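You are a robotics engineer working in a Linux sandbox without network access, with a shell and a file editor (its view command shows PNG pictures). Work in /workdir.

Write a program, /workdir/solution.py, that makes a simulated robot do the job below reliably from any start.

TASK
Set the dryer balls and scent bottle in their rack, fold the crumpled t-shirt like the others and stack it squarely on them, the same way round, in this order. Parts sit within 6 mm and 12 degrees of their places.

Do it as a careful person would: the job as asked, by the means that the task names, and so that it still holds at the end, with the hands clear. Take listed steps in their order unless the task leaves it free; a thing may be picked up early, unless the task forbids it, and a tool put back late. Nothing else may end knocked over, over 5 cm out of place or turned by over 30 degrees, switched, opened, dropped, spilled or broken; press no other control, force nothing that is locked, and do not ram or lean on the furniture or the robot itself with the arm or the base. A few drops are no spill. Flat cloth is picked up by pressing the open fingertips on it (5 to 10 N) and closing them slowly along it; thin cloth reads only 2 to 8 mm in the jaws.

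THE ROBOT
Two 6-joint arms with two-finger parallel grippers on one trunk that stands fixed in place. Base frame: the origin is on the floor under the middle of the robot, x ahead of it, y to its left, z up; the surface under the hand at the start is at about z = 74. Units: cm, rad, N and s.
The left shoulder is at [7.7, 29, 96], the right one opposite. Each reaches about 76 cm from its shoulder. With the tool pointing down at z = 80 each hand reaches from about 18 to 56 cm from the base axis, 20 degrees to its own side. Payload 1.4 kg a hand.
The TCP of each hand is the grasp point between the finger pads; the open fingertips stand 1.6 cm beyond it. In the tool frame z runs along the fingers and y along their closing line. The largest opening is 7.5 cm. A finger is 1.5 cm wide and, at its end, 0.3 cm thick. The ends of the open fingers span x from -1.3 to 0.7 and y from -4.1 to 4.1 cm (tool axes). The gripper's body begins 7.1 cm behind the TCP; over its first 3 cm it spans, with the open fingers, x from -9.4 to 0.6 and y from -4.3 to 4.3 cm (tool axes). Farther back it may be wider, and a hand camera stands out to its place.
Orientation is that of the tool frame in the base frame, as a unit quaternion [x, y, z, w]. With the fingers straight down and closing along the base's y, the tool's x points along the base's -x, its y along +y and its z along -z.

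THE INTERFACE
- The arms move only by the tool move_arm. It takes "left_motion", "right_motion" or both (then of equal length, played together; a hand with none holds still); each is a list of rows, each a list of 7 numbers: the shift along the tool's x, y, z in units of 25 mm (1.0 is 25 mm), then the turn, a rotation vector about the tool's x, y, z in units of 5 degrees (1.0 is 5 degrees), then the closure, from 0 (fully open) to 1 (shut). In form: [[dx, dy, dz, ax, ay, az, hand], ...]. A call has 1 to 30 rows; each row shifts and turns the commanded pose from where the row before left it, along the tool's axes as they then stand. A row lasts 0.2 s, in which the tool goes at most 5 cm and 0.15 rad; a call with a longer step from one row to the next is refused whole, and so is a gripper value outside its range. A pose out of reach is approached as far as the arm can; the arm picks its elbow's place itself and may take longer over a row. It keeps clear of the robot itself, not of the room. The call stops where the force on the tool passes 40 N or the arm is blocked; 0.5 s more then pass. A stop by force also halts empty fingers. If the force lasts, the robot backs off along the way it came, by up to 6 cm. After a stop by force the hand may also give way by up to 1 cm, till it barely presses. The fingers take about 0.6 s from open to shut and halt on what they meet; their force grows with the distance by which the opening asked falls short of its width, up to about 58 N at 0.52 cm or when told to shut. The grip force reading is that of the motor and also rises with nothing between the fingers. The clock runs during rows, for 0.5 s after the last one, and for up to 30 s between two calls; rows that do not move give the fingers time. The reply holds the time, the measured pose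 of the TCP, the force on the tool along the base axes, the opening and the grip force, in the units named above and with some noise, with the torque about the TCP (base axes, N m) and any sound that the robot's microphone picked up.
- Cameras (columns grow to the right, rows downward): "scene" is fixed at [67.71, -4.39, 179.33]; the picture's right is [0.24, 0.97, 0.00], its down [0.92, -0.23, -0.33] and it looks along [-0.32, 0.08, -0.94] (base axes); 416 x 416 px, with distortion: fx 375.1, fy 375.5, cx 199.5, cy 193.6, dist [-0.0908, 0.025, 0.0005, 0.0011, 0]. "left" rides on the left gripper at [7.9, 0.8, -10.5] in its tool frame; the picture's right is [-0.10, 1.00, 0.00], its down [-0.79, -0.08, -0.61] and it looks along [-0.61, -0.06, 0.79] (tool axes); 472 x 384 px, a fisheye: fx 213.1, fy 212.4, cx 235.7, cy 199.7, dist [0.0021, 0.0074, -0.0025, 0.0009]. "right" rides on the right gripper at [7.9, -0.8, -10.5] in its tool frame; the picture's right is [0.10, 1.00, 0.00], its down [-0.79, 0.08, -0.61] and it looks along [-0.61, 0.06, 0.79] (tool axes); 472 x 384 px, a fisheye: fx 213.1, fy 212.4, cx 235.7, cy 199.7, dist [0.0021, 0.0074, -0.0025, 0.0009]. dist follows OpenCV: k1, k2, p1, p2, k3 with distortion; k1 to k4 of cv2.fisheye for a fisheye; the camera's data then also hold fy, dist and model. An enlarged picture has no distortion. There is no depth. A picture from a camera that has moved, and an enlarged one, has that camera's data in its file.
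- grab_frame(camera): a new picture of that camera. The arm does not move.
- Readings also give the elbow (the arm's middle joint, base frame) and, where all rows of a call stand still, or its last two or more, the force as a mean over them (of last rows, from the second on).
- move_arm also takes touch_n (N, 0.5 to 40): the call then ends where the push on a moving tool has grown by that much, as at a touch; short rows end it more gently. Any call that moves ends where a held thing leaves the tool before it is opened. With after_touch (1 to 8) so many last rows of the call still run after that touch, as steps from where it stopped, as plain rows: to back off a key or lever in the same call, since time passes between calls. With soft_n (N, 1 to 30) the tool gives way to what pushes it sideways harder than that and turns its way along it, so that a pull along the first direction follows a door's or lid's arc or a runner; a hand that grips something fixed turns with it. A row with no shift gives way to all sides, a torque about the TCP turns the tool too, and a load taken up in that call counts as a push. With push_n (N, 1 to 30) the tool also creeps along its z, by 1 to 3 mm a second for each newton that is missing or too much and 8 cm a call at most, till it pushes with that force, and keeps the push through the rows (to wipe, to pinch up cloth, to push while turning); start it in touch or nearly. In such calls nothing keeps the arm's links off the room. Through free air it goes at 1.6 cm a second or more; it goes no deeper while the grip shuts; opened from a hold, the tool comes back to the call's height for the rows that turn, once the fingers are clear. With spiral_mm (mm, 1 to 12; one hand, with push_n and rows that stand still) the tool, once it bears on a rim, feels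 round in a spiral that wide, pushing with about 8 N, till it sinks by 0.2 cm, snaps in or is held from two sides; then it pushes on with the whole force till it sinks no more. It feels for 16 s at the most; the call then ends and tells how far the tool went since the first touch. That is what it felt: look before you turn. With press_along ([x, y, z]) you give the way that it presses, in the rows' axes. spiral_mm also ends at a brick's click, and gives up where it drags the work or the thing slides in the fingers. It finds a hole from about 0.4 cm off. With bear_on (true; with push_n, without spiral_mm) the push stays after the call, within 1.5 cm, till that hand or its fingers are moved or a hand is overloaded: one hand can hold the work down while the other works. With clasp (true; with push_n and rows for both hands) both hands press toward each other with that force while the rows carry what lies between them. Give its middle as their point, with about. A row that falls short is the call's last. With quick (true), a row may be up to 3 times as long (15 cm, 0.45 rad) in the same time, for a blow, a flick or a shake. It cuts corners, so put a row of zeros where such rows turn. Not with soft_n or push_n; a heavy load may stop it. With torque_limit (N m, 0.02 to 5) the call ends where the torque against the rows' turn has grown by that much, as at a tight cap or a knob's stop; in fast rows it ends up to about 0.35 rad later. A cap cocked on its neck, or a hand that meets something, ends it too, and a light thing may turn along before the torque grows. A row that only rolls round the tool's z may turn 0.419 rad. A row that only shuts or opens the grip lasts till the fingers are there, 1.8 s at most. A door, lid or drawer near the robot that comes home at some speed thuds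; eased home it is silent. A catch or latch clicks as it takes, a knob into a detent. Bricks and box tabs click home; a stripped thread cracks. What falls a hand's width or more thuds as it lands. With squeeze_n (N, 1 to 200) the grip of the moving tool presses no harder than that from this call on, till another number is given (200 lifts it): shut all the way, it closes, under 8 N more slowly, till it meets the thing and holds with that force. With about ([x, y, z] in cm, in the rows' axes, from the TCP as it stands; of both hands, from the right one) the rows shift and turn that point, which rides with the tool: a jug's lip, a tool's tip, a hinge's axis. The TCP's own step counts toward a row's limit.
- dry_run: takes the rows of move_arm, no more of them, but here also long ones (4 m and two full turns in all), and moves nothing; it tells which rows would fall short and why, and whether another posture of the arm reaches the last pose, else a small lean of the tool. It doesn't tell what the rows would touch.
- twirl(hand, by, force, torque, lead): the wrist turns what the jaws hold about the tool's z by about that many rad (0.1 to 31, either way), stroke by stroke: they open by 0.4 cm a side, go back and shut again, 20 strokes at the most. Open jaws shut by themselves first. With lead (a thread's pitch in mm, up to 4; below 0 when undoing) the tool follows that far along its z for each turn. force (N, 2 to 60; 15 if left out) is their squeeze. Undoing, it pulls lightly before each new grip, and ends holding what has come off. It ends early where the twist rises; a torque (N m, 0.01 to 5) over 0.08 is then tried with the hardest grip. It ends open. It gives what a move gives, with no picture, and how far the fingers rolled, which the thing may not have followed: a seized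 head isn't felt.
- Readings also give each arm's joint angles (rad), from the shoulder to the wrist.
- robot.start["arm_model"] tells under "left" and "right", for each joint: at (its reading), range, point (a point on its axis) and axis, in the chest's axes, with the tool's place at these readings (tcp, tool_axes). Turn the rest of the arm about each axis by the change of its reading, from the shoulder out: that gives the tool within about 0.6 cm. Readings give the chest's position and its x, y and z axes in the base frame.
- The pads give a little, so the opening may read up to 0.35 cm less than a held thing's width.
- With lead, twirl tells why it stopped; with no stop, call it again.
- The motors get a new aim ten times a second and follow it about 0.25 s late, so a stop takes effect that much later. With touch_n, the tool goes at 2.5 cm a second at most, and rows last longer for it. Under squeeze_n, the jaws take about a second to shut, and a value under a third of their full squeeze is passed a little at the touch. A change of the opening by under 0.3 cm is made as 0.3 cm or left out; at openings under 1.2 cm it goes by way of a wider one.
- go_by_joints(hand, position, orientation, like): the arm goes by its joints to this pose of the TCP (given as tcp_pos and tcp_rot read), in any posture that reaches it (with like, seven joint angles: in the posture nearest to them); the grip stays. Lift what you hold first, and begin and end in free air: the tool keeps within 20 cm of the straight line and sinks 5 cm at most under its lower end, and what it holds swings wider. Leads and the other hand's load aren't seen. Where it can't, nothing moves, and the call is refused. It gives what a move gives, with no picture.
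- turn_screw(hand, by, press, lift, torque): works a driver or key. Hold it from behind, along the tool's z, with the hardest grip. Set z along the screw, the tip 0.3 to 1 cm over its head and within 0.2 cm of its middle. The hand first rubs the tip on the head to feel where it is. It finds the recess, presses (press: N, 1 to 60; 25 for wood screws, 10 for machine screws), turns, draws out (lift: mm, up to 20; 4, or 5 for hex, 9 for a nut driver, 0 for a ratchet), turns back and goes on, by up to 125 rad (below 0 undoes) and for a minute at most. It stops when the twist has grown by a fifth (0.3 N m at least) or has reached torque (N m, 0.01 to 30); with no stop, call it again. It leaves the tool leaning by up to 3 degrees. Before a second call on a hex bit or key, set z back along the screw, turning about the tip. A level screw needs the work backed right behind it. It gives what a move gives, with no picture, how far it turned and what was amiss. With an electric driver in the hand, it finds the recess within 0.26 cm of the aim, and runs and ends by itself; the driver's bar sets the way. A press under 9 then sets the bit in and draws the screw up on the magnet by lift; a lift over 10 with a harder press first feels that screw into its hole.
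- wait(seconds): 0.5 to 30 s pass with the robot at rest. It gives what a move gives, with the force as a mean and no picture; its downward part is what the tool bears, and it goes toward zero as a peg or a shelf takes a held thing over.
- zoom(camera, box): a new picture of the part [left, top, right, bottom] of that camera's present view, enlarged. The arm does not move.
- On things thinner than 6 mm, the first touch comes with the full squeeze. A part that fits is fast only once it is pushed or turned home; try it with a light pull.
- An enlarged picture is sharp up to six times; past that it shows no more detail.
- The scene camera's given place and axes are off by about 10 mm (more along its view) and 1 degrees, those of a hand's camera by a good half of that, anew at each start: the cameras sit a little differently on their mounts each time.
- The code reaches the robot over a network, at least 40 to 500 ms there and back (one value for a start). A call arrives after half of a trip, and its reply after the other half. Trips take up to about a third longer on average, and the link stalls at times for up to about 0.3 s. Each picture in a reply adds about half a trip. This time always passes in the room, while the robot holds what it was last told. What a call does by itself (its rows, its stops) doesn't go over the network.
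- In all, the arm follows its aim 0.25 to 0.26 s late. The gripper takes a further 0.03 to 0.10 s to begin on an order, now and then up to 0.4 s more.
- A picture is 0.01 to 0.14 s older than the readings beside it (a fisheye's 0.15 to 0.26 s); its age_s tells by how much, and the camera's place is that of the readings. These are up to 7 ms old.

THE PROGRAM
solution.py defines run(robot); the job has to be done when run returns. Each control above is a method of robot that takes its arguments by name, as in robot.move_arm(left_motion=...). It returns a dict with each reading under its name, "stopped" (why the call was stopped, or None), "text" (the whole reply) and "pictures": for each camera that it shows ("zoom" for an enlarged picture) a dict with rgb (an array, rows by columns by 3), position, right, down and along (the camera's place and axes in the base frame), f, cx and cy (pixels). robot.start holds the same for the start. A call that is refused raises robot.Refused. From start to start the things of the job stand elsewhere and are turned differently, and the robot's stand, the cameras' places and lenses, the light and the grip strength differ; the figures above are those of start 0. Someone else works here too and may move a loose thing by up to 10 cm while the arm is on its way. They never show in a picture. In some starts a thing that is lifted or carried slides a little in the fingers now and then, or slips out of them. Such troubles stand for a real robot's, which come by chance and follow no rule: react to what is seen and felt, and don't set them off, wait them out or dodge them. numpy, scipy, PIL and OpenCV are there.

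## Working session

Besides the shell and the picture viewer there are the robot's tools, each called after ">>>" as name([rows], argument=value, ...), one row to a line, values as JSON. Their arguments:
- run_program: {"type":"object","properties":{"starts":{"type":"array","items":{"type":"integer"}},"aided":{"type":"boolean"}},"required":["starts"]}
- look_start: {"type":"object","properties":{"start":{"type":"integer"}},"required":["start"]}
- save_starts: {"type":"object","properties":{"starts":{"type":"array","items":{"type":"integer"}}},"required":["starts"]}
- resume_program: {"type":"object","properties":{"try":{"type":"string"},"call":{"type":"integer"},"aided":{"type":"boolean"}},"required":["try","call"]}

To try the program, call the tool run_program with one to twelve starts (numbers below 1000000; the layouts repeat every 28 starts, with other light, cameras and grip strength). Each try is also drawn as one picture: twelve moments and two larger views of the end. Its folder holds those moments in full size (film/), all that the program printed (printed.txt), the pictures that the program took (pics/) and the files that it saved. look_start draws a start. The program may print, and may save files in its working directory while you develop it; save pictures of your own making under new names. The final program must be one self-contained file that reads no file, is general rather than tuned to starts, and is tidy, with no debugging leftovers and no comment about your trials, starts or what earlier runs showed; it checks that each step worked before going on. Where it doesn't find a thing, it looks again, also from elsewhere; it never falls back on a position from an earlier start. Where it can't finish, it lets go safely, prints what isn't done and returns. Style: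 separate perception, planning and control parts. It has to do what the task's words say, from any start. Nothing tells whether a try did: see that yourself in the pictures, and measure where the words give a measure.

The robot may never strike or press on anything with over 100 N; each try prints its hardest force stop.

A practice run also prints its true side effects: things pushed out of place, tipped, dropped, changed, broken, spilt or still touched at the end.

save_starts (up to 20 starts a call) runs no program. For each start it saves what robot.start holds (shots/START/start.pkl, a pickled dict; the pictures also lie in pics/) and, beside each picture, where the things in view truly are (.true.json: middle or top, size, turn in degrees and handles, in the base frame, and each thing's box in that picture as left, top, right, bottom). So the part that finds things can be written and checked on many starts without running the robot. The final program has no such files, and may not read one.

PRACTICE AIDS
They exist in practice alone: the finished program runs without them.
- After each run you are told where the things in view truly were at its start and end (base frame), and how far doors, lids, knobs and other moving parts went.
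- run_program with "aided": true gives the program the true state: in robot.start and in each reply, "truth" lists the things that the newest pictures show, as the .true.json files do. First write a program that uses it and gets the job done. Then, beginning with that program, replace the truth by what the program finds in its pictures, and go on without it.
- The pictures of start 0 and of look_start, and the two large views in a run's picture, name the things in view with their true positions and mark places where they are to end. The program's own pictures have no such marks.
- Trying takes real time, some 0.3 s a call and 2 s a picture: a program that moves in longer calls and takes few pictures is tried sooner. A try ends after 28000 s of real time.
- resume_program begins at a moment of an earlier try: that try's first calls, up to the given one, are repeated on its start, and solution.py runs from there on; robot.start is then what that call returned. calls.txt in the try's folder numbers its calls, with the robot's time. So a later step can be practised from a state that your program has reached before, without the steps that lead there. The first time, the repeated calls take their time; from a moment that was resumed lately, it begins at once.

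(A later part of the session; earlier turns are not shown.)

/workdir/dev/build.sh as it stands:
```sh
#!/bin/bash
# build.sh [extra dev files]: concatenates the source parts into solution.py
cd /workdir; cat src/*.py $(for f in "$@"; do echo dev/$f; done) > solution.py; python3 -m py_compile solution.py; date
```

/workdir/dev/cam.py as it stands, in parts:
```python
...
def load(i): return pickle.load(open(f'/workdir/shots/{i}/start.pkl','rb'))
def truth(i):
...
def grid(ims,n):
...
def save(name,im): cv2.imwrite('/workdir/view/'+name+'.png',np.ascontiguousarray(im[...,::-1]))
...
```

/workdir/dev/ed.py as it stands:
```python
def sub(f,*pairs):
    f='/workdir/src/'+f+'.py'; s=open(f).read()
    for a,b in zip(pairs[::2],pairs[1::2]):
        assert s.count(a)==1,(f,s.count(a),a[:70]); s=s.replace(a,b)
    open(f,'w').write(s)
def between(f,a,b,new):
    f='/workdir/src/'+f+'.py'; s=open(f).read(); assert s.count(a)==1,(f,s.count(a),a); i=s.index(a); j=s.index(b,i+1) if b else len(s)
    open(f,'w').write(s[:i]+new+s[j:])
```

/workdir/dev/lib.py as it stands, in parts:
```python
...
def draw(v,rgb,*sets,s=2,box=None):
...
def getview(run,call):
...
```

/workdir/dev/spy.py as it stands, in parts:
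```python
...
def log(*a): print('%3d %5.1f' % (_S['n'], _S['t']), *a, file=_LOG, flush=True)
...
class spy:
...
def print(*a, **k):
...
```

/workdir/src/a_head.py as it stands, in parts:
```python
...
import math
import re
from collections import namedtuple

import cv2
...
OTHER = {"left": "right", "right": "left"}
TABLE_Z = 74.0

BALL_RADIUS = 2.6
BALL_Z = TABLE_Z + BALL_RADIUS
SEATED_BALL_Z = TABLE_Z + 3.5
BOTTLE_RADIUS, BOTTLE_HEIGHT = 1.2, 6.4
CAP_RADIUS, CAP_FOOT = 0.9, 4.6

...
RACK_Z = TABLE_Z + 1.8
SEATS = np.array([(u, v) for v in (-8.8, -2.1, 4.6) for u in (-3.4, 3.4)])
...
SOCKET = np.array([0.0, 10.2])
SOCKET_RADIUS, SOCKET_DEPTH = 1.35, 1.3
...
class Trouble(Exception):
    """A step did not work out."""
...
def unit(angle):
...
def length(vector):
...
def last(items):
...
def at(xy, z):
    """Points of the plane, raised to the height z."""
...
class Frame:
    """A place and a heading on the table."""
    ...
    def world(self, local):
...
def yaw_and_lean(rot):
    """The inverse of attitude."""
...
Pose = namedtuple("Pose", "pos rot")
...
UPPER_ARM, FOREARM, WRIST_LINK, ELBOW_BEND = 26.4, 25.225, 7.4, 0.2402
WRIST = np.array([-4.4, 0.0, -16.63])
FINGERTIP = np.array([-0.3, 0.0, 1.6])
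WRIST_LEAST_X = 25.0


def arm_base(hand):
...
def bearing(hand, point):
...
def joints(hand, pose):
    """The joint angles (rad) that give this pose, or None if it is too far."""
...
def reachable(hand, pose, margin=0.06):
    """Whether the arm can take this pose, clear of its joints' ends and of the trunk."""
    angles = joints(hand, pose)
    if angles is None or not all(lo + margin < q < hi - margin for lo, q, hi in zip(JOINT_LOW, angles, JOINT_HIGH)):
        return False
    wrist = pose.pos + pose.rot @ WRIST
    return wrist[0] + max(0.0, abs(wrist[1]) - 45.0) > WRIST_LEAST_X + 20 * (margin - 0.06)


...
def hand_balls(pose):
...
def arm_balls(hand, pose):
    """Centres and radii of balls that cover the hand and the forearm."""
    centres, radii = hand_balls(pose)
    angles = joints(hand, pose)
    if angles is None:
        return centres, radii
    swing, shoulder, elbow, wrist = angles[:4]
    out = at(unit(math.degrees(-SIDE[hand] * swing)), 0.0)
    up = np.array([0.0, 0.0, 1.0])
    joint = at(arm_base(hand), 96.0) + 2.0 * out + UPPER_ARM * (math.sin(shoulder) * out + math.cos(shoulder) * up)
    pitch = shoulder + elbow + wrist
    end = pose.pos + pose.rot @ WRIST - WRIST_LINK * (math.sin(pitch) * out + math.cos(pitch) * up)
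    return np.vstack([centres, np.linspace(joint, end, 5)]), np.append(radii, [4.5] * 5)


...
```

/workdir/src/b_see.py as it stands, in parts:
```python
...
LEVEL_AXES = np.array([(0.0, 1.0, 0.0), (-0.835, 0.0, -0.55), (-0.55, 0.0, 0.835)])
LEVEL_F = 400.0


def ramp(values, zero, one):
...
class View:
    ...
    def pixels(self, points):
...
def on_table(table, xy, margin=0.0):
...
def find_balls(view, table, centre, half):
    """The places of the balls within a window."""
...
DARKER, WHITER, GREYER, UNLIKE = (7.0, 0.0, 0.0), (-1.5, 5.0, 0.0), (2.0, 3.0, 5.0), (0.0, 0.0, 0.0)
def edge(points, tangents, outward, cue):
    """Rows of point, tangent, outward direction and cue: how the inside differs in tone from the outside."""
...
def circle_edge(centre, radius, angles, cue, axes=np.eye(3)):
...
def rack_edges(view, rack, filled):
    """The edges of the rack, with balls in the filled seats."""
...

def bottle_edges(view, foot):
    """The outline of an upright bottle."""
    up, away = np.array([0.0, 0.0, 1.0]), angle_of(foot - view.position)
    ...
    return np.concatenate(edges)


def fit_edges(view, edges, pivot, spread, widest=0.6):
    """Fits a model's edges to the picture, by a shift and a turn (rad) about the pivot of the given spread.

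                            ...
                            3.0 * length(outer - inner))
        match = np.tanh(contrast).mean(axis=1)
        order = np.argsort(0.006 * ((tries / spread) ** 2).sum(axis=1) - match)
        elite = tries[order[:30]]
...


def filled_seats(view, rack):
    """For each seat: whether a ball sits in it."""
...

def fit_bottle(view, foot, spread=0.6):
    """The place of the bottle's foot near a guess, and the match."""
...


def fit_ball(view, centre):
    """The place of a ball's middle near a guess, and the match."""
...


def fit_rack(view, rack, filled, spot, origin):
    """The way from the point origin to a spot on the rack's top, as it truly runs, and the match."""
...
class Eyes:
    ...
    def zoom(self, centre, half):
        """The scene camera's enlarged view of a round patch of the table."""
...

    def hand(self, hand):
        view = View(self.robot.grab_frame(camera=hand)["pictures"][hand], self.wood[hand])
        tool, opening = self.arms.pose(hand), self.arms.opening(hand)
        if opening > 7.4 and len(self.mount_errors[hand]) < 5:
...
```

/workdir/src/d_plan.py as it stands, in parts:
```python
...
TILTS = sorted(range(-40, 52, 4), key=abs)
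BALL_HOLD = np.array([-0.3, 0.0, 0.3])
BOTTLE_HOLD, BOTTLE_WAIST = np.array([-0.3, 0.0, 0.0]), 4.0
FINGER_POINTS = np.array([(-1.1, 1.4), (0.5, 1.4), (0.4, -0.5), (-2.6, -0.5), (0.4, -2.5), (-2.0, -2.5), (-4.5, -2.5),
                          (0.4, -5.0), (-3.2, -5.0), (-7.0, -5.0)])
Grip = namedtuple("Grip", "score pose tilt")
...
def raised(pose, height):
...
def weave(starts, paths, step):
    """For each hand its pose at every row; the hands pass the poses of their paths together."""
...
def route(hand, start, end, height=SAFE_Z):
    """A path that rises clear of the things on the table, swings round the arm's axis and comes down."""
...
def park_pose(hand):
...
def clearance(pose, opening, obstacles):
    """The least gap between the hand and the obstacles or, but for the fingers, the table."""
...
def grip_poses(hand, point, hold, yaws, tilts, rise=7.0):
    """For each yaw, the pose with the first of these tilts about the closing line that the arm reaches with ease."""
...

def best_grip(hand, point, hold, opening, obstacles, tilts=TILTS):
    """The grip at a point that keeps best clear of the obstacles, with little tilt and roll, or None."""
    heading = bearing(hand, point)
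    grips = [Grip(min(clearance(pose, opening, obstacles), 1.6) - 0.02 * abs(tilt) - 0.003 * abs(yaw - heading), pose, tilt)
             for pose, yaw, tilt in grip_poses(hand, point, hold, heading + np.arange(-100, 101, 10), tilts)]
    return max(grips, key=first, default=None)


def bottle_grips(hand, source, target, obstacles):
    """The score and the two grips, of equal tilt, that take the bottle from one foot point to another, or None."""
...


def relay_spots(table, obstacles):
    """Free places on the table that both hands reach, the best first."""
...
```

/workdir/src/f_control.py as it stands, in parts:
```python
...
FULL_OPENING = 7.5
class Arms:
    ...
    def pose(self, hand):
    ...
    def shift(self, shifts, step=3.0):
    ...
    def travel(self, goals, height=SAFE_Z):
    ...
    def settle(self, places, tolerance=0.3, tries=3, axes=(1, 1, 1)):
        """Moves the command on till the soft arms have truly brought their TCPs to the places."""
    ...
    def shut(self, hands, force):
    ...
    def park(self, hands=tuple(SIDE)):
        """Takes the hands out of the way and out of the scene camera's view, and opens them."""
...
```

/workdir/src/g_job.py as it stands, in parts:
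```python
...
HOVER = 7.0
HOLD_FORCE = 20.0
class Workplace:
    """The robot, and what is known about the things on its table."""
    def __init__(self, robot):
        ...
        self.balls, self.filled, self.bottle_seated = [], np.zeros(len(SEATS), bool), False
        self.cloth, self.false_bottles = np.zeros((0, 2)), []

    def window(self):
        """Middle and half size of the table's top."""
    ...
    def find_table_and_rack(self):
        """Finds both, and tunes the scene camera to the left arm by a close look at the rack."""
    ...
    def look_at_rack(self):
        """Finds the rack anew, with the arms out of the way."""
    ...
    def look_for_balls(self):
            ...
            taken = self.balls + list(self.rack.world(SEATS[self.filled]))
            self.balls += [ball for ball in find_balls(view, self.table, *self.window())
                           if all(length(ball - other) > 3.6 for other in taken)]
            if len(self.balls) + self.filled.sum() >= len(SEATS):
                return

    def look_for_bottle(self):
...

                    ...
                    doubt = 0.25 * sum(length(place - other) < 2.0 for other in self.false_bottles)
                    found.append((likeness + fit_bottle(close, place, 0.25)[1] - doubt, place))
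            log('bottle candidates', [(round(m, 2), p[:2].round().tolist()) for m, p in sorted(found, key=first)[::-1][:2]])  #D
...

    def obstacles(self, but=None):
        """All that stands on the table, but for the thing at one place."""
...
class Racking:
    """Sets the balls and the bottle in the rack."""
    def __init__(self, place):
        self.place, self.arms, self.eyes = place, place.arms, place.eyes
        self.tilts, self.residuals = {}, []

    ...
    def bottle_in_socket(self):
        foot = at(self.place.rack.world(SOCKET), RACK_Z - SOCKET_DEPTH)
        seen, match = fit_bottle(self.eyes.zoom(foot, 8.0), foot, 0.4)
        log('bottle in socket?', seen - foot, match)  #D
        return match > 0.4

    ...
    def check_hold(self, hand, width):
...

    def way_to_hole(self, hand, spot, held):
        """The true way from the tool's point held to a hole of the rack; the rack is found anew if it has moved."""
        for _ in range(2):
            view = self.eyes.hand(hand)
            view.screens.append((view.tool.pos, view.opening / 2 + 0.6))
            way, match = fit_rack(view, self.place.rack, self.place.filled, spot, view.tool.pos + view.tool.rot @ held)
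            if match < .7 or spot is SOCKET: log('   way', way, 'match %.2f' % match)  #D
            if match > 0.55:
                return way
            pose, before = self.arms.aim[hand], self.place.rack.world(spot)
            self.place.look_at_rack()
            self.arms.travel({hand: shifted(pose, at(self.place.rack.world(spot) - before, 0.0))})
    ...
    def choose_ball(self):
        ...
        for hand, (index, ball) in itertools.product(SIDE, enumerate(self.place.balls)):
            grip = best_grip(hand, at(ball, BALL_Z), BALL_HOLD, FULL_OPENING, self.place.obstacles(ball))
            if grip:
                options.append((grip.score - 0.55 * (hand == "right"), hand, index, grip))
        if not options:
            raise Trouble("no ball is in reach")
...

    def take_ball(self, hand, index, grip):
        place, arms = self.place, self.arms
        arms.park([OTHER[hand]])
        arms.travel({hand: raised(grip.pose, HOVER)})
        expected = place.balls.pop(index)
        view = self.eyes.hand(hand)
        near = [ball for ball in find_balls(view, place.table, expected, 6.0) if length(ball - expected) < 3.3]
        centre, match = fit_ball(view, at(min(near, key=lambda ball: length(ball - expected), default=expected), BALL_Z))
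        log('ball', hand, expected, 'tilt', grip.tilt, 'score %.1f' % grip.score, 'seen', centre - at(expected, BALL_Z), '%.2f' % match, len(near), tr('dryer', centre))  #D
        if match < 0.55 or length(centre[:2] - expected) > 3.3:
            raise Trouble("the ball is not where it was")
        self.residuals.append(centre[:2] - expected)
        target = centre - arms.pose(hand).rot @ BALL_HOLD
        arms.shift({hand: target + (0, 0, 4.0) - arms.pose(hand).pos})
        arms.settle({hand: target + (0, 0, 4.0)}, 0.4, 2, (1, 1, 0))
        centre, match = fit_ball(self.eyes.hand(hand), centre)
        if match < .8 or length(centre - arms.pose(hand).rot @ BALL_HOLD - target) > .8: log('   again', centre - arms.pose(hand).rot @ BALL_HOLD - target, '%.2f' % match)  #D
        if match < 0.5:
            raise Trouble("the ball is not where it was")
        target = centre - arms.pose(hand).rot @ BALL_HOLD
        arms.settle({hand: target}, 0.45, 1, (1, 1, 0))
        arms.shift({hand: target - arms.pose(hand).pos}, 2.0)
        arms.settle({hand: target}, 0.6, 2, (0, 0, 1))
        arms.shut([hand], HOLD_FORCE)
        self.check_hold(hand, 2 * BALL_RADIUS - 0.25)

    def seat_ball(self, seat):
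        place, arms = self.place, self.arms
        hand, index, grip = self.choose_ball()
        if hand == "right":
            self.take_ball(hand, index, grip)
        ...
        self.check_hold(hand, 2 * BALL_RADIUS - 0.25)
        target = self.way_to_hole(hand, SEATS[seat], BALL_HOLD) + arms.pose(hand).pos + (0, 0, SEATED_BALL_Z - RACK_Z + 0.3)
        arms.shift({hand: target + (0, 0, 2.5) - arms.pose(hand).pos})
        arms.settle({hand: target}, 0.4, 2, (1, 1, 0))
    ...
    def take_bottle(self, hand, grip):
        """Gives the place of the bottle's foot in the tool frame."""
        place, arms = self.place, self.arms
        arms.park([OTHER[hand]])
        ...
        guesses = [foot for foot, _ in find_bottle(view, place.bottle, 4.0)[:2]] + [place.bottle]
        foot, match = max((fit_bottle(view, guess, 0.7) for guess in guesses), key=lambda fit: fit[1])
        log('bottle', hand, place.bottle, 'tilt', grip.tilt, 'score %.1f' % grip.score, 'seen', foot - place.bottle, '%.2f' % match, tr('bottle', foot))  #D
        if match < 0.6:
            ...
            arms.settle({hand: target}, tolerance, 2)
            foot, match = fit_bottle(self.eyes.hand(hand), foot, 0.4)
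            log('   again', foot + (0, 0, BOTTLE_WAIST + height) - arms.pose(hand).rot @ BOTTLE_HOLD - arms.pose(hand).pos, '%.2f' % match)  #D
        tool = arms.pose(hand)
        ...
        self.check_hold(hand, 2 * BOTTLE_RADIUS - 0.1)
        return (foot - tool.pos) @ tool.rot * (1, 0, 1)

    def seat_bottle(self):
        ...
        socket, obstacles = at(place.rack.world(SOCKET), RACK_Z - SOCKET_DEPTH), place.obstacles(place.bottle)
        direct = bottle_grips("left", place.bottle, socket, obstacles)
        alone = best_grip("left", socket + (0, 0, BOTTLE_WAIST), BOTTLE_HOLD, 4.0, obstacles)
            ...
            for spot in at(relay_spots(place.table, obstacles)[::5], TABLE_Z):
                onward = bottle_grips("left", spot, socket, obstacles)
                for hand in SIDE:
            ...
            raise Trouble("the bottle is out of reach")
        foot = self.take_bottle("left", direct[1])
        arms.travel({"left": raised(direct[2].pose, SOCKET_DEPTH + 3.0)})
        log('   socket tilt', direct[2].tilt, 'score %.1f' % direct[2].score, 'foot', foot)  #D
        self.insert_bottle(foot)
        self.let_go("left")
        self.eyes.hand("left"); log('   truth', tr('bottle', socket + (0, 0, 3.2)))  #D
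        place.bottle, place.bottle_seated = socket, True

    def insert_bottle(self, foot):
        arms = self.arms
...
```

View /workdir/view/a.png

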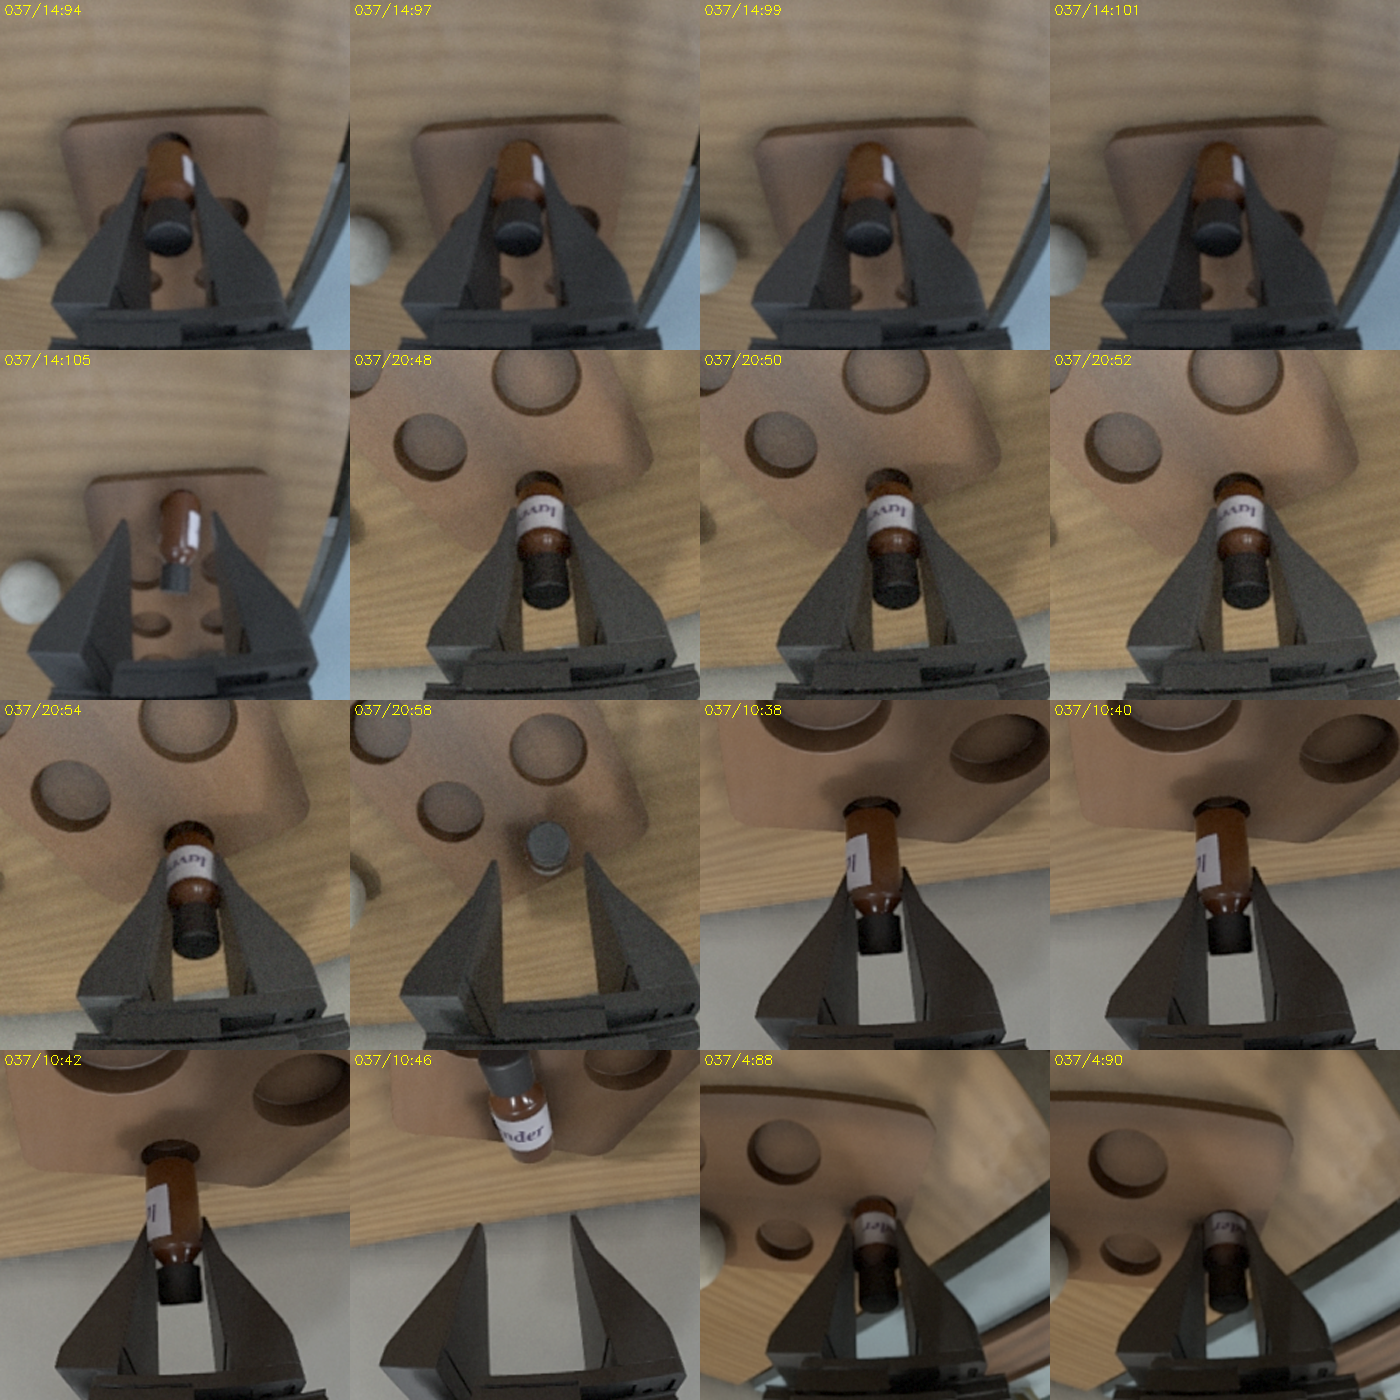

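```bash
cd /workdir/dev && for s in 1 5 6; do grep -E "above|down|truth|felt|socket tilt" ../runs/037_start$s/log.txt | cut -c1-120; done; cat > t10.py <<'E'
from lib import *
import sys
def truecam(v,filled=None):
    "moves the view's camera so that the rack is seen where it truly is"
    R=[t for t in v.truth if 'rack' in t['name']][0]
    best=None
    for hd in (R['turn'],R['turn']+180,R['turn']+90,R['turn']-90):
        rack=Frame(R['centre'],hd)
        f=filled_seats(v,rack) if filled is None else filled
        pv=at(rack.world(SOCKET),RACK_Z)
        p,T,m=fit_edges(v,rack_edges(v,rack,f),pv,(1.2,1.2,.9,.06,.06,.06))
        if best is None or m>best[0]: best=(m,p,T,pv,rack)
    m,p,T,pv,rack=best
    v.position=pv+(v.position-p)@T; v.axes=v.axes@T
    v.tool=Pose(pv+(v.tool.pos-p)@T, T.T@v.tool.rot)
    return rack,m
if __name__=='__main__':
  print(getview('037/14',99).truth[:3])
E
python3 t10.py
```

```text
172 259.4    socket tilt 0 score 1.2 foot [-0.7 -0.   3.7]
177 262.5    above [-0.   0.   0.7] true-seen [-0.7  0.2  2.4]
179 264.8    down [ 0.   0.1 -0.5] [0.7, -0.6, 10.1] true-seen [-0.6  0.2  1.3]
181 282.0    felt [ 0.2 -0.1 -0.5] true-seen [-0.4  0.2  1.3]
185 286.1    truth true-seen [1.4 1.1 0. ]
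210 338.1    socket tilt 0 score 1.3 foot [-0.2  0.   4.3]
215 341.6    above [-0.   0.   0.6] true-seen [0.6 1.4 2.8]
217 343.9    down [ 0.  -0.2 -2.2] [-1.3, -0.1, 2.5] true-seen [0.6 1.2 0. ]
221 347.3    truth true-seen [0.6 1.1 0. ]
 62 101.2    socket tilt 0 score 1.5 foot [-0.4  0.   3.8]
 68 106.3    above [-0.1 -0.   0.6] true-seen [-0.8  0.9  2.5]
 70 109.2    down [-0.1 -0.  -0.8] [-0.5, 1.3, 10.2] true-seen [-0.9  0.9  1.3]
 72 126.9    felt [-0.2 -0.3 -0.7] true-seen [-1.   0.8  1.3]
 76 131.7    truth true-seen [-0.6  0.7  1.2]
[{'name': 'wooden ball rack', 'centre': [55.9, 34.9, 74.9], 'size': [13.2, 24.4, 1.8], 'yaw': 93.0, 'tilt': 0, 'foot_top_z': [74.0, 75.8]}, {'name': 'wool dryer ball', 'centre': [47.6, 3.8, 76.6], 'size': [5.2, 5.0, 5.2], 'yaw': -4.0, 'tilt': 0, 'foot_top_z': [74.0, 79.2]}, {'name': 'wool dryer ball', 'centre': [67.3, 3.4, 76.6], 'size': [5.2, 5.0, 5.2], 'yaw': -174.0, 'tilt': 0, 'foot_top_z': [74.0, 79.2]}]
```

```bash
cd /workdir/dev && sed -i "s/R\['turn'\],R\['turn'\]+180,R\['turn'\]+90,R\['turn'\]-90/R['yaw'],R['yaw']+180/" t10.py && cat > t11.py <<'E'
from t10 import *
ims=[]
for run,n in [('037/14',97),('037/14',99),('037/20',50),('037/20',52),('037/10',42),('037/4',88),('037/4',96),('037/1',179),('037/5',215),('037/5',221),('037/6',70),('037/11',41)]:
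    v=getview(run,n); v.screens.append((v.tool.pos,v.opening/2+.6))
    rack,m=truecam(v)
    B=[t for t in v.truth if 'bottle' in t['name']][0]
    foot=np.array(B['centre'])-(0,0,3.2)
    print(run,n,'%.2f'%m,'foot-socket',foot-at(rack.world(SOCKET),RACK_Z),'tool',(foot-at(rack.world(SOCKET),RACK_Z))@v.tool.rot,'tilt',B['tilt'],B['size'],'foot in tool',(foot-v.tool.pos)@v.tool.rot)
    v.screens=v.screens[:-1]
    E=bottle_edges(v,foot)
    p,T,mm=fit_edges(v,E,foot+(0,0,4),(.7,.7,.7,.04,.04,.001),.3)
    print('      fit',(p-(0,0,4)-foot),'%.2f'%mm)
    im=draw(v,v.rgb,E[:,0],circle_edge(at(rack.world(SOCKET),RACK_Z),SOCKET_RADIUS,range(0,360,10),DARKER)[:,0],s=3.5)
    c=(v.pixels(foot+(0,0,3.6))*3.5).astype(int)
    ims.append(np.pad(im,((300,300),(300,300),(0,0)))[c[1]+300-210:c[1]+300+210,c[0]+300-130:c[0]+300+130])
cam.save('a',cam.grid(ims,6))
E
python3 t11.py
```

```text
037/14 97 0.85 foot-socket [-0.51 -0.07  1.1 ] tool [ 0.55  0.05 -1.08] tilt 1 [2.4, 2.4, 6.4] foot in tool [0.02 0.02 3.2 ]
      fit [ 0.14 -0.18 -0.06] 0.96
037/14 99 0.82 foot-socket [-0.31 -0.07  0.  ] tool [ 0.32 -0.04  0.  ] tilt 1 [2.4, 2.4, 6.4] foot in tool [-0.02 -0.33  3.44]
      fit [ 0.27  0.25 -0.04] 0.89
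037/20 50 0.76 foot-socket [-0.28 -0.12  1.1 ] tool [ 0.15 -0.21 -1.11] tilt 0 [2.4, 2.4, 6.4] foot in tool [ 0.03 -0.13  3.04]
      fit [ 0.27  0.12 -0.01] 0.97
037/20 52 0.75 foot-socket [ 0.12 -0.12  0.  ] tool [-0.15 -0.08  0.02] tilt 1 [2.4, 2.4, 6.4] foot in tool [0.13 0.02 2.89]
      fit [ 0.26  0.17 -0.05] 0.97
037/10 42 0.84 foot-socket [ 0.95 -0.04  0.  ] tool [-0.74  0.12  0.58] tilt 2 [2.4, 2.4, 6.4] foot in tool [2.52 0.24 3.11]
      fit [ 0.05 -0.39  0.07] 0.99
037/4 88 0.82 foot-socket [ 0.15 -0.24  0.2 ] tool [ 0.05 -0.26 -0.22] tilt 0 [2.4, 2.4, 6.4] foot in tool [-0.38 -0.37  4.67]
      fit [-0.27 -0.02  0.62] 0.96
037/4 96 0.65 foot-socket [ 0.05 -0.14 -1.3 ] tool [ 0.26 -0.04  1.28] tilt 0 [2.4, 2.4, 6.4] foot in tool [-0.11  1.69  8.32]
      fit [ 0.68  0.43 -1.38] 0.86
037/1 179 0.62 foot-socket [-0.32 -0.02  0.  ] tool [0.28 0.16 0.  ] tilt 1 [2.4, 2.4, 6.4] foot in tool [-0.43 -0.01  3.67]
      fit [0.16 0.01 0.09] 0.99
037/5 215 0.64 foot-socket [0.3  0.42 1.5 ] tool [ 0.5  0.1 -1.5] tilt 2 [2.4, 2.4, 6.4] foot in tool [0.22 0.26 3.44]
      fit [-0.31 -0.06 -0.21] 0.98
037/5 221 0.67 foot-socket [ 0.3   0.12 -1.3 ] tool [0.25 0.27 1.29] tilt 0 [2.4, 2.4, 6.4] foot in tool [-0.06  0.8   8.94]
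      fit [-0.46 -0.3  -0.42] 0.90
037/6 70 0.82 foot-socket [-0.69  0.28  0.  ] tool [ 0.71 -0.2   0.06] tilt 1 [2.4, 2.4, 6.4] foot in tool [ 0.26 -0.07  3.24]
      fit [ 0.3  -0.28  0.23] 0.99
037/11 41 0.47 foot-socket [-0.59  0.29 -0.9 ] tool [1.1  0.15 0.06] tilt 8 [2.4, 2.4, 6.4] foot in tool [ 4.18  0.43 -0.9 ]
      fit [ 1.41 -0.65  0.74] 0.95
```

View /workdir/view/a.png

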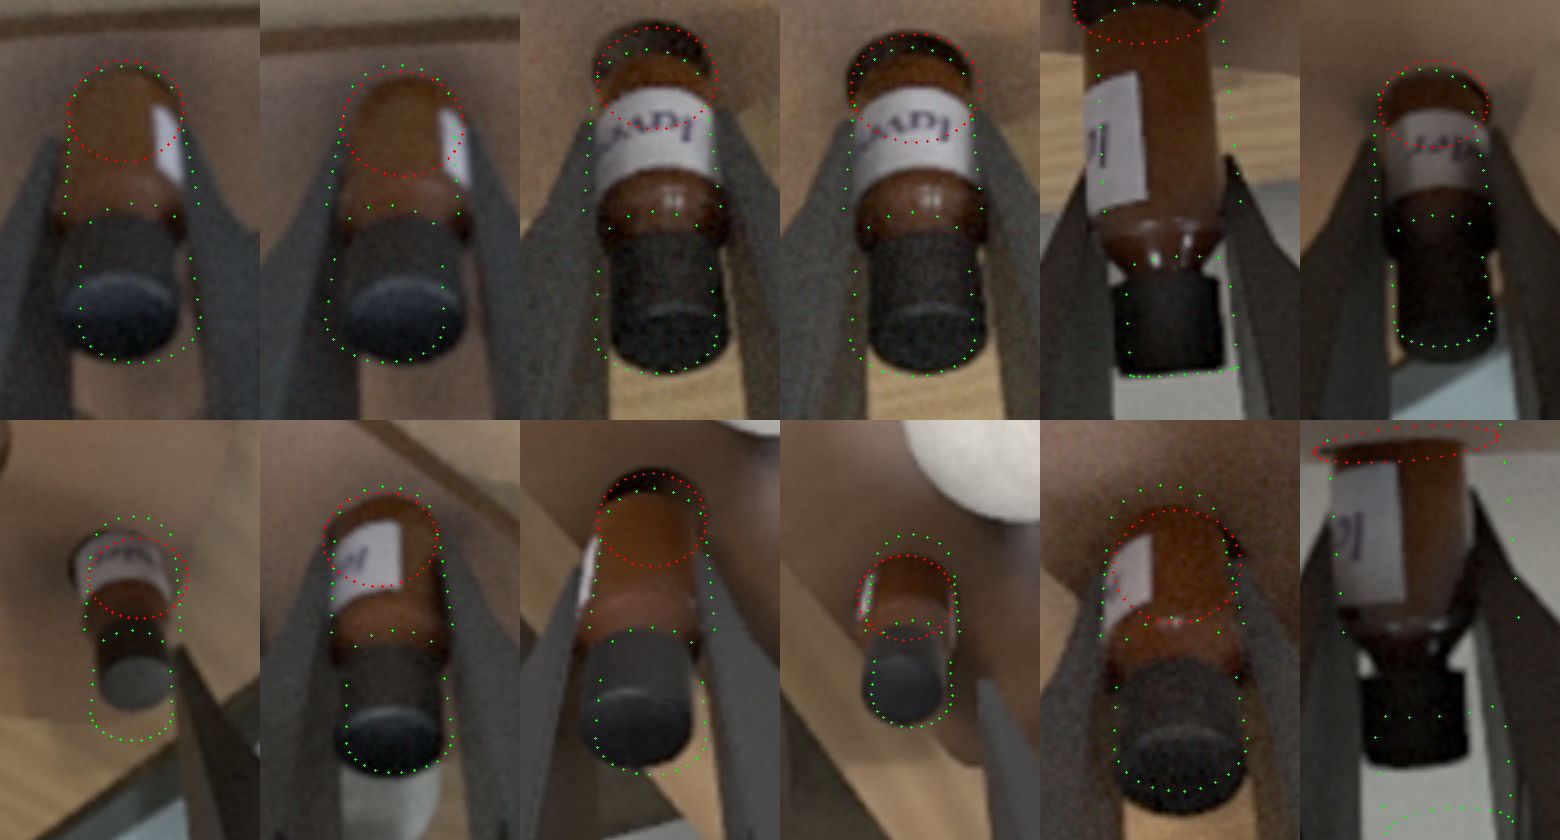

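```bash
cd /workdir/dev && grep -n "SHORT" ../runs/037_start20/log.txt | head -2 | cut -c1-400; sed -n '143,147p' ../runs/037_start20/calls.txt | cut -c1-300; ls ../runs/037_start11/pics | sed -n '60,64p'; for s in 11 10 14 4; do python3 - <<E
import json,glob
f=sorted(glob.glob('/workdir/runs/037_start$s/pics/*left.json'))[10]
print($s,json.load(open(f)).get('age_s'))
E
done; cat > t12.py <<'E'
from lib import *
g=best_grip('right',np.array([21.2,-28.6,BALL_Z]),BALL_HOLD,7.5,np.array([[90,90,70,1.]]))
print(g.tilt,yaw_and_lean(g.pose.rot),joints('right',g.pose),g.pose.pos+g.pose.rot@WRIST,hand_balls(g.pose)[0][7])
tr=weave({'right':park_pose('right')},{'right':route('right',park_pose('right'),raised(g.pose,7))},4.5)['right']
for i,p in enumerate(tr): print(i,p.pos,np.round(yaw_and_lean(p.rot)[0]),yaw_and_lean(p.rot)[1],'wrist',p.pos+p.rot@WRIST,'cam',hand_balls(p)[0][7],np.array(joints('right',p)))
E
python3 t12.py; grep -n "dry_run" -r /workdir/dev/*.py | head; ls /workdir/runs | head -50
```

```text
31:146 184.2    !! SHORT {'right hand out of reach, approached as far as the arm can': "row 11 (row 11: the arm would meet the robot's body; short by 3.8 cm and 0.0 rad)"} {'left': array([20. , 56.9, 95.4]), 'right': array([ 20.7, -29.4,  87.5])}
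35:152 191.2    !! SHORT {'right hand out of reach, approached as far as the arm can': "row 10 (row 10: the arm would meet the robot's body; short by 0.4 cm and 0.017 rad)"} {'left': array([20. , 56.9, 95.5]), 'right': array([ 20.7, -29.4,  87.6])}
143 176.7 s move_arm
144 180.7 s move_arm
145 181.4 s go_by_joints
146 184.2 s move_arm
147 187.0 s move_arm
078_left.png
085_left.json
085_left.png
088_zoom.json
088_zoom.png
11 0.207
10 0.239
14 0.171
4 0.16
-4 (5.262395399595115, array([-3.98, -0.37])) (0.09184612626473747, 0.2080616215588431, 2.604388962373033, 0.3989552397376901, 1.5707963267948966, 5.551115123125783e-17) [ 26.45 -28.12  93.2 ] [ 13.53 -29.31  88.27]
0 [ 20. -57.  96.] -60.0 [0. 0.] wrist [ 22.2  -60.81 112.63] cam [ 15.9 -49.9 106.8] [-1.09  0.29  1.57  1.28  1.57 -0.04]
1 [ 20. -57.  96.] -60.0 [0. 0.] wrist [ 22.2  -60.81 112.63] cam [ 15.9 -49.9 106.8] [-1.09  0.29  1.57  1.28  1.57 -0.04]
2 [ 21.52 -54.33  95.29] -55.0 [-0.33 -0.03] wrist [ 24.17 -57.9  111.91] cam [ 16.83 -47.64 106.12] [-0.99  0.24  1.67  1.24  1.58 -0.04]
3 [ 23.05 -51.66  94.58] -49.0 [-0.66 -0.06] wrist [ 26.12 -54.96 111.18] cam [ 17.81 -45.44 105.44] [-0.89  0.19  1.75  1.21  1.58 -0.04]
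4 [ 24.57 -48.98  93.88] -44.0 [-1.   -0.09] wrist [ 28.04 -52.   110.45] cam [ 18.83 -43.3  104.77] [-0.78  0.17  1.81  1.17  1.58 -0.02]
5 [ 25.24 -44.94  92.81] -36.0 [-1.49 -0.14] wrist [ 29.26 -47.45 109.35] cam [ 18.85 -40.15 103.77] [-0.64  0.1   1.93  1.13  1.59 -0.02]
6 [ 25.92 -40.89  91.75] -27.0 [-1.99 -0.18] wrist [ 30.4  -42.86 108.24] cam [ 19.02 -37.08 102.78] [-0.48  0.06  2.02  1.09  1.59 -0.01]
7 [ 25.18 -37.36  90.69] -19.0 [-2.49 -0.23] wrist [ 30.06 -38.74 107.13] cam [ 17.92 -34.61 101.8 ] [-0.35 -0.    2.13  1.05  1.59 -0.01]
8 [ 24.45 -33.82  89.62] -11.0 [-2.99 -0.28] wrist [ 29.63 -34.59 106.01] cam [ 16.98 -32.2  100.82] [-0.19 -0.04  2.22  1.02  1.59  0.  ]
9 [ 22.69 -31.22  88.56] -3.0 [-3.49 -0.32] wrist [ 28.08 -31.35 104.9 ] cam [ 15.17 -30.75  99.84] [-0.06 -0.1   2.32  0.98  1.58 -0.01]
10 [ 20.92 -28.63  87.5 ] 5.0 [-3.98 -0.37] wrist [ 26.45 -28.12 103.78] cam [ 13.53 -29.31  98.85] [ 0.09 -0.14  2.4   0.95  1.57 -0.  ]
11 [ 20.92 -28.63  83.92] 5.0 [-3.98 -0.37] wrist [ 26.45 -28.12 100.2 ] cam [ 13.53 -29.31  95.27] [ 0.09 -0.05  2.49  0.77  1.57 -0.  ]
/workdir/dev/x1.py:20:                log('probe',yaw,y,robot.dry_run(left_motion=[[float(v) for v in r] for r in rows])['text'][:260].replace('\n',' '))
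003_start11
004_start0
005_start14
006_start14
007_start14
008_start14
009_start14
010_start14
011_start14
012_start14
013_start14
014_start14
015_start14
016_start14
017_start14
018_start14
019_start14
020_start14
021_start0
021_start11
021_start14
021_start8
022_start14
023_start14
024_start14
025_start14
026_start14
027_start14
028_start14
029_start14
030_start14
031_start14
032_start14
033_start14
034_start14
035_start1
035_start11
035_start14
035_start15
035_start18
035_start20
035_start27
035_start5
036_start0
036_start11
037_start1
037_start10
037_start11
037_start14
037_start20
```

```bash
cd /workdir/dev && cat >> spy.py <<'E'
def tb():
    R = [t for t in _S['truth'] if 'rack' in t['name']]; B = [t for t in _S['truth'] if 'bottle' in t['name']]
    if not R or not B: return ''
    c = np.array(B[0]['centre']); s = min((at(Frame(R[0]['centre'], R[0]['yaw'] + k).world(SOCKET), RACK_Z + 3.2) for k in (0, 180)), key=lambda p: length(p - c))
    return 'TRUE middle-socket %s tilt %s' % (c - s, B[0]['tilt'])
E
cat > e1.py <<'E'
from ed import *
sub('a_head','import re\n','import re\nimport time\n',
'WRIST_LEAST_X = 25.0\n','CAMERA = np.array([8.2, 0.0, -10.8])\nWRIST_LEAST_X, CAMERA_LEAST_X = 25.0, 16.5\n',
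'''    wrist = pose.pos + pose.rot @ WRIST
    return wrist[0] + max(0.0, abs(wrist[1]) - 45.0) > WRIST_LEAST_X + 20 * (margin - 0.06)
''','''    wrist, camera, spare = pose.pos + pose.rot @ WRIST, pose.pos + pose.rot @ CAMERA, 20 * (margin - 0.06)
    return (wrist[0] + max(0.0, abs(wrist[1]) - 45.0) > WRIST_LEAST_X + spare and
            camera[0] + max(0.0, abs(camera[1]) - 36.0) + max(0.0, camera[2] - 98.0) > CAMERA_LEAST_X + spare)
''',
'CAP_RADIUS, CAP_FOOT = 0.9, 4.6','CAP_RADIUS, CAP_FOOT = 0.9, 4.7')
between('b_see','def bottle_edges','def fit_edges','''def bottle_edges(view, foot, up=UP):
    """The outline of a bottle whose axis runs along up."""
    side = np.cross(up, foot - view.position)
    axes = np.array([np.cross(side, up), side]) / length(side)
    edges = [circle_edge(foot + BOTTLE_HEIGHT * up, CAP_RADIUS, range(-90, 91, 15), GREYER, axes),
             circle_edge(foot + CAP_FOOT * up, CAP_RADIUS, range(130, 231, 25), UNLIKE, axes),
             circle_edge(foot, BOTTLE_RADIUS, range(120, 241, 15), UNLIKE, axes)]
    for side in (axes[1], -axes[1]):
        edges.append(edge(foot + CAP_RADIUS * side + np.outer((5.0, 5.5, 6.0), up), up, side, GREYER))
        edges.append(edge(foot + BOTTLE_RADIUS * side + np.outer(np.linspace(0.3, 3.5, 7), up), up, side, UNLIKE))
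    return np.concatenate(edges)


''')
sub('a_head','TABLE_Z = 74.0\n','TABLE_Z = 74.0\nUP = np.array([0.0, 0.0, 1.0])\n',
'    up = np.array([0.0, 0.0, 1.0])\n    joint = at(arm_base(hand), 96.0) + 2.0 * out + UPPER_ARM * (math.sin(shoulder) * out + math.cos(shoulder) * up)',
'    joint = at(arm_base(hand), 96.0) + 2.0 * out + UPPER_ARM * (math.sin(shoulder) * out + math.cos(shoulder) * UP)',
'math.cos(pitch) * up)','math.cos(pitch) * UP)')
sub('b_see','''        match = np.tanh(contrast).mean(axis=1)
''','''        before_cloth = 4.0 * np.minimum(outer[..., 2] - inner[..., 2], 2 * (outer[..., 2] - 0.3)) * (inner[..., 2] < 0.3)
        match = np.tanh(np.where(before_cloth > 0, np.maximum(before_cloth, contrast), contrast)).mean(axis=1)
''',
'''    def hand(self, hand):
''','''    def hand(self, hand):
        time.sleep(PICTURE_LAG)
''','LEVEL_F = 400.0\n','LEVEL_F = 400.0\nPICTURE_LAG = 0.45\n')
between('b_see','def fit_bottle','def fit_ball','''def fit_bottle(view, foot, spread=0.6, up=UP, sway=0.04):
    """The place of the bottle's foot near a guess, the direction of its axis, and the match."""
    waist, turn, match = fit_edges(view, bottle_edges(view, foot, up), foot + 4.0 * up, 3 * (spread,) + (sway, sway, 0.01), 0.3)
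    return waist - 4.0 * turn @ up, turn @ up, match


''')
sub('d_plan','BOTTLE_HOLD, BOTTLE_WAIST = np.array([-0.3, 0.0, 0.0]), 4.0\n','BOTTLE_HOLD, BOTTLE_WAIST, BOTTLE_SLANT = np.array([-0.3, 0.0, 0.0]), 4.0, 12\n',
'''def best_grip(hand, point, hold, opening, obstacles, tilts=TILTS):
    """The grip at a point that keeps best clear of the obstacles, with little tilt and roll, or None."""
    heading = bearing(hand, point)
    grips = [Grip(min(clearance(pose, opening, obstacles), 1.6) - 0.02 * abs(tilt) - 0.003 * abs(yaw - heading), pose, tilt)
             for pose, yaw, tilt in grip_poses(hand, point, hold, heading + np.arange(-100, 101, 10), tilts)]
''','''def best_grip(hand, point, hold, opening, obstacles, tilts=TILTS, failed=()):
    """The grip at a point that keeps best clear of the obstacles and of failed poses, with little tilt and roll, or None."""
    heading, grips = bearing(hand, point), []
    for pose, yaw, tilt in grip_poses(hand, point, hold, heading + np.arange(-100, 101, 10), tilts):
        alike = sum(length(pose.pos - other.pos) < 3.0 and np.trace(pose.rot.T @ other.rot) > 2.7 for other in failed)
        ease = -0.02 * abs(tilt) - 0.003 * abs(yaw - heading) - 0.6 * alike
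        grips.append(Grip(min(clearance(pose, opening, obstacles), 1.6) + ease, pose, tilt))
''')
between('d_plan','def bottle_grips','def relay_spots','''def bottle_grips(hand, source, target, obstacles, slant=0):
    """The score and the grips that take the upright bottle from one foot point to another, with a slant there, or None."""
    pairs = []
    for tilt in TILTS:
        take = best_grip(hand, source + BOTTLE_WAIST * UP, BOTTLE_HOLD, 6.0, obstacles, [tilt])
        put = take and best_grip(hand, target + BOTTLE_WAIST * UP, BOTTLE_HOLD, 4.0, obstacles, [tilt + slant])
        if put:
            pairs.append((min(take.score, put.score + 0.02 * slant), take, put))
    return max(pairs, key=first, default=None)


''')
sub('g_job','self.cloth, self.false_bottles = np.zeros((0, 2)), []','self.cloth, self.false_bottles, self.false_balls = np.zeros((0, 2)), [], []',
'''            self.balls += [ball for ball in find_balls(view, self.table, *self.window())
                           if all(length(ball - other) > 3.6 for other in taken)]
''','''            self.balls += [ball for ball in find_balls(view, self.table, *self.window())
                           if all(length(ball - other) > 3.6 for other in taken)
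                           and sum(length(ball - other) < 2.0 for other in self.false_balls) < 2]
''',
'likeness + fit_bottle(close, place, 0.25)[1] - doubt','likeness + last(fit_bottle(close, place, 0.25)) - doubt',
'self.tilts, self.residuals = {}, []','self.tilts, self.residuals, self.failed = {}, [], []',
'''        seen, match = fit_bottle(self.eyes.zoom(foot, 8.0), foot, 0.4)
        log('bottle in socket?', seen - foot, match)  #D
''','''        seen, up, match = fit_bottle(self.eyes.zoom(foot, 8.0), foot, 0.4)
        log('bottle in socket?', seen - foot, up, '%.2f' % match, tb())  #D
''',
'''    def way_to_hole(self, hand, spot, held):
        """The true way from the tool's point held to a hole of the rack; the rack is found anew if it has moved."""
        for _ in range(2):
            view = self.eyes.hand(hand)
            view.screens.append((view.tool.pos, view.opening / 2 + 0.6))
            way, match = fit_rack(view, self.place.rack, self.place.filled, spot, view.tool.pos + view.tool.rot @ held)
            if match < .7 or spot is SOCKET: log('   way', way, 'match %.2f' % match)  #D
''','''    def way_to_hole(self, hand, spot, held):
        """The true way to a hole of the rack from the point that held finds in the hand's view.

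        The rack is found anew if it has moved."""
        for _ in range(2):
            view = self.eyes.hand(hand)
            origin = held(view)
            view.screens.append((view.tool.pos, view.opening / 2 + 0.6))
            way, match = fit_rack(view, self.place.rack, self.place.filled, spot, origin)
            if match < .6 or spot is SOCKET: log('   way', way, 'match %.2f' % match, tb() if spot is SOCKET else '')  #D
''',
'''            grip = best_grip(hand, at(ball, BALL_Z), BALL_HOLD, FULL_OPENING, self.place.obstacles(ball))
            if grip:
                options.append((grip.score - 0.55 * (hand == "right"), hand, index, grip))
''','''            grip = best_grip(hand, at(ball, BALL_Z), BALL_HOLD, FULL_OPENING, self.place.obstacles(ball), failed=self.failed)
            if grip:
                doubt = sum(length(ball - other) < 2.0 for other in self.place.false_balls) + (not on_table(self.place.table, ball))
                options.append((grip.score - 0.55 * (hand == "right") - doubt, hand, index, grip))
''',
'''        target = self.way_to_hole(hand, SEATS[seat], BALL_HOLD) + arms.pose(hand).pos + (0, 0, SEATED_BALL_Z - RACK_Z + 0.3)
''','''        way = self.way_to_hole(hand, SEATS[seat], lambda view: view.tool.pos + view.tool.rot @ BALL_HOLD)
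        target = arms.pose(hand).pos + way + (SEATED_BALL_Z - RACK_Z + 0.3) * UP
''',
'''        foot, match = max((fit_bottle(view, guess, 0.7) for guess in guesses), key=lambda fit: fit[1])
''','''        foot, up, match = max((fit_bottle(view, guess, 0.7) for guess in guesses), key=last)
''',
'''            foot, match = fit_bottle(self.eyes.hand(hand), foot, 0.4)
''','''            foot, up, match = fit_bottle(self.eyes.hand(hand), foot, 0.5)
''',
'''        """Gives the place of the bottle's foot in the tool frame."""
''','',
'''        return (foot - tool.pos) @ tool.rot * (1, 0, 1)
''','''        self.held_foot, self.held_up = (foot - tool.pos) @ tool.rot * (1, 0, 1), up @ tool.rot * (1, 0, 1)

    def held_bottle(self, view):
        """The place of the held bottle's foot; it may have slid in the fingers."""
        tool = view.tool
        foot, up, match = fit_bottle(view, tool.pos + tool.rot @ self.held_foot, 0.3, tool.rot @ self.held_up)
        log('   held', (foot - tool.pos) @ tool.rot - self.held_foot, up, '%.2f' % match)  #D
        return foot if match > 0.6 else tool.pos + tool.rot @ self.held_foot
''',
'direct = bottle_grips("left", place.bottle, socket, obstacles)','direct = bottle_grips("left", place.bottle, socket, obstacles, BOTTLE_SLANT)',
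'onward = bottle_grips("left", spot, socket, obstacles)','onward = bottle_grips("left", spot, socket, obstacles, BOTTLE_SLANT)',
'''        foot = self.take_bottle("left", direct[1])
''','''        self.take_bottle("left", direct[1])
''',"'foot', foot)  #D","'foot', self.held_foot)  #D",'self.insert_bottle(foot)','self.insert_bottle()',
'''log('   truth', tr('bottle', socket + (0, 0, 3.2)))  #D''',"log('   let go', tb())  #D")
between('g_job','    def take_ball','    def seat_ball','''    def take_ball(self, hand, index, grip):
        place, arms = self.place, self.arms
        expected, leeway = place.balls.pop(index), 3.3 + 1.2 * min(len(self.failed), 2)
        self.failed.append(grip.pose)
        arms.park([OTHER[hand]])
        arms.travel({hand: raised(grip.pose, HOVER)})
        view = self.eyes.hand(hand)
        near = [ball for ball in find_balls(view, place.table, expected, 7.0) if length(ball - expected) < leeway]
        centre, match = fit_ball(view, at(min(near, key=lambda ball: length(ball - expected), default=expected), BALL_Z))
        log('ball', hand, expected, 'tilt', grip.tilt, 'score %.1f' % grip.score, 'seen', centre - at(expected, BALL_Z), '%.2f' % match, len(near), tr('dryer', centre))  #D
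        if match < (0.4 if near else 0.6) or length(centre[:2] - expected) > leeway:
            place.false_balls += [expected] * (match < 0.4)
            raise Trouble("the ball is not where it was")
        self.residuals.append(centre[:2] - expected)
        target = centre - arms.pose(hand).rot @ BALL_HOLD
        arms.shift({hand: target + 4.0 * UP - arms.pose(hand).pos})
        arms.settle({hand: target + 4.0 * UP}, 0.4, 2, (1, 1, 0))
        centre, match = fit_ball(self.eyes.hand(hand), centre)
        if match < .7 or length(centre - arms.pose(hand).rot @ BALL_HOLD - target) > .8: log('   again', centre - arms.pose(hand).rot @ BALL_HOLD - target, '%.2f' % match)  #D
        if match < 0.35:
            raise Trouble("the ball has gone")
        target = centre - arms.pose(hand).rot @ BALL_HOLD
        arms.settle({hand: target}, 0.45, 1, (1, 1, 0))
        arms.shift({hand: target - arms.pose(hand).pos}, 2.0)
        arms.settle({hand: target}, 0.6, 2, (0, 0, 1))
        arms.shut([hand], HOLD_FORCE)
        self.check_hold(hand, 2 * BALL_RADIUS - 0.25)
        self.failed.pop()

''')
between('g_job','    def insert_bottle',None,'''    def insert_bottle(self):
        """Dips the low edge of the slanted bottle into the socket and draws it against the wall, which centres it."""
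        arms = self.arms
        back = -at(unit(yaw_and_lean(arms.aim["left"].rot)[0]), 0.0)
        for _ in range(4):
            for height in (1.5, 1.0):
                self.check_hold("left", 2 * BOTTLE_RADIUS - 0.1)
                mouth = arms.pose("left").pos + self.way_to_hole("left", SOCKET, self.held_bottle)
                start = mouth + height * UP - 0.6 * back
                arms.shift({"left": start - arms.pose("left").pos}, 1.5)
                arms.settle({"left": start}, 0.15, 3, (1, 1, 0.3))
            arms.shift({"left": (mouth[2] - 1.1 - arms.pose("left").pos[2]) * UP}, 0.5)
            self.eyes.hand("left"); log('   down', arms.pose("left").pos - mouth, arms.reading['left_ft_force'], tb())  #D
            arms.shift({"left": 2.0 * back - 1.3 * UP}, 0.3)
            log('   swept', arms.pose("left").pos - mouth, arms.reading['left_ft_force'])  #D
            arms.shift({"left": -1.2 * back}, 0.3)
            log('   eased', arms.pose("left").pos - mouth, arms.reading['left_ft_force'])  #D
            sunk = self.way_to_hole("left", SOCKET, self.held_bottle)[2] + mouth[2] - arms.pose("left").pos[2]
            if sunk / 2 > 0.5:
                return
            arms.shift({"left": 4.5 * UP})
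        raise Trouble("the bottle does not go into its socket")


''')
E
python3 e1.py && cat > x_bottle.py <<'E'
def run(robot):
    robot = spy(robot)
    place = Workplace(robot)
    place.find_table_and_rack()
    r = Racking(place); place.look_at_rack(); place.look_for_balls(); place.look_for_bottle()
    r.seat_bottle(); place.look_at_rack(); r.bottle_in_socket()
E
./build.sh spy.py x_bottle.py
```

```text
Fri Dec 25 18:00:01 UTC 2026
```

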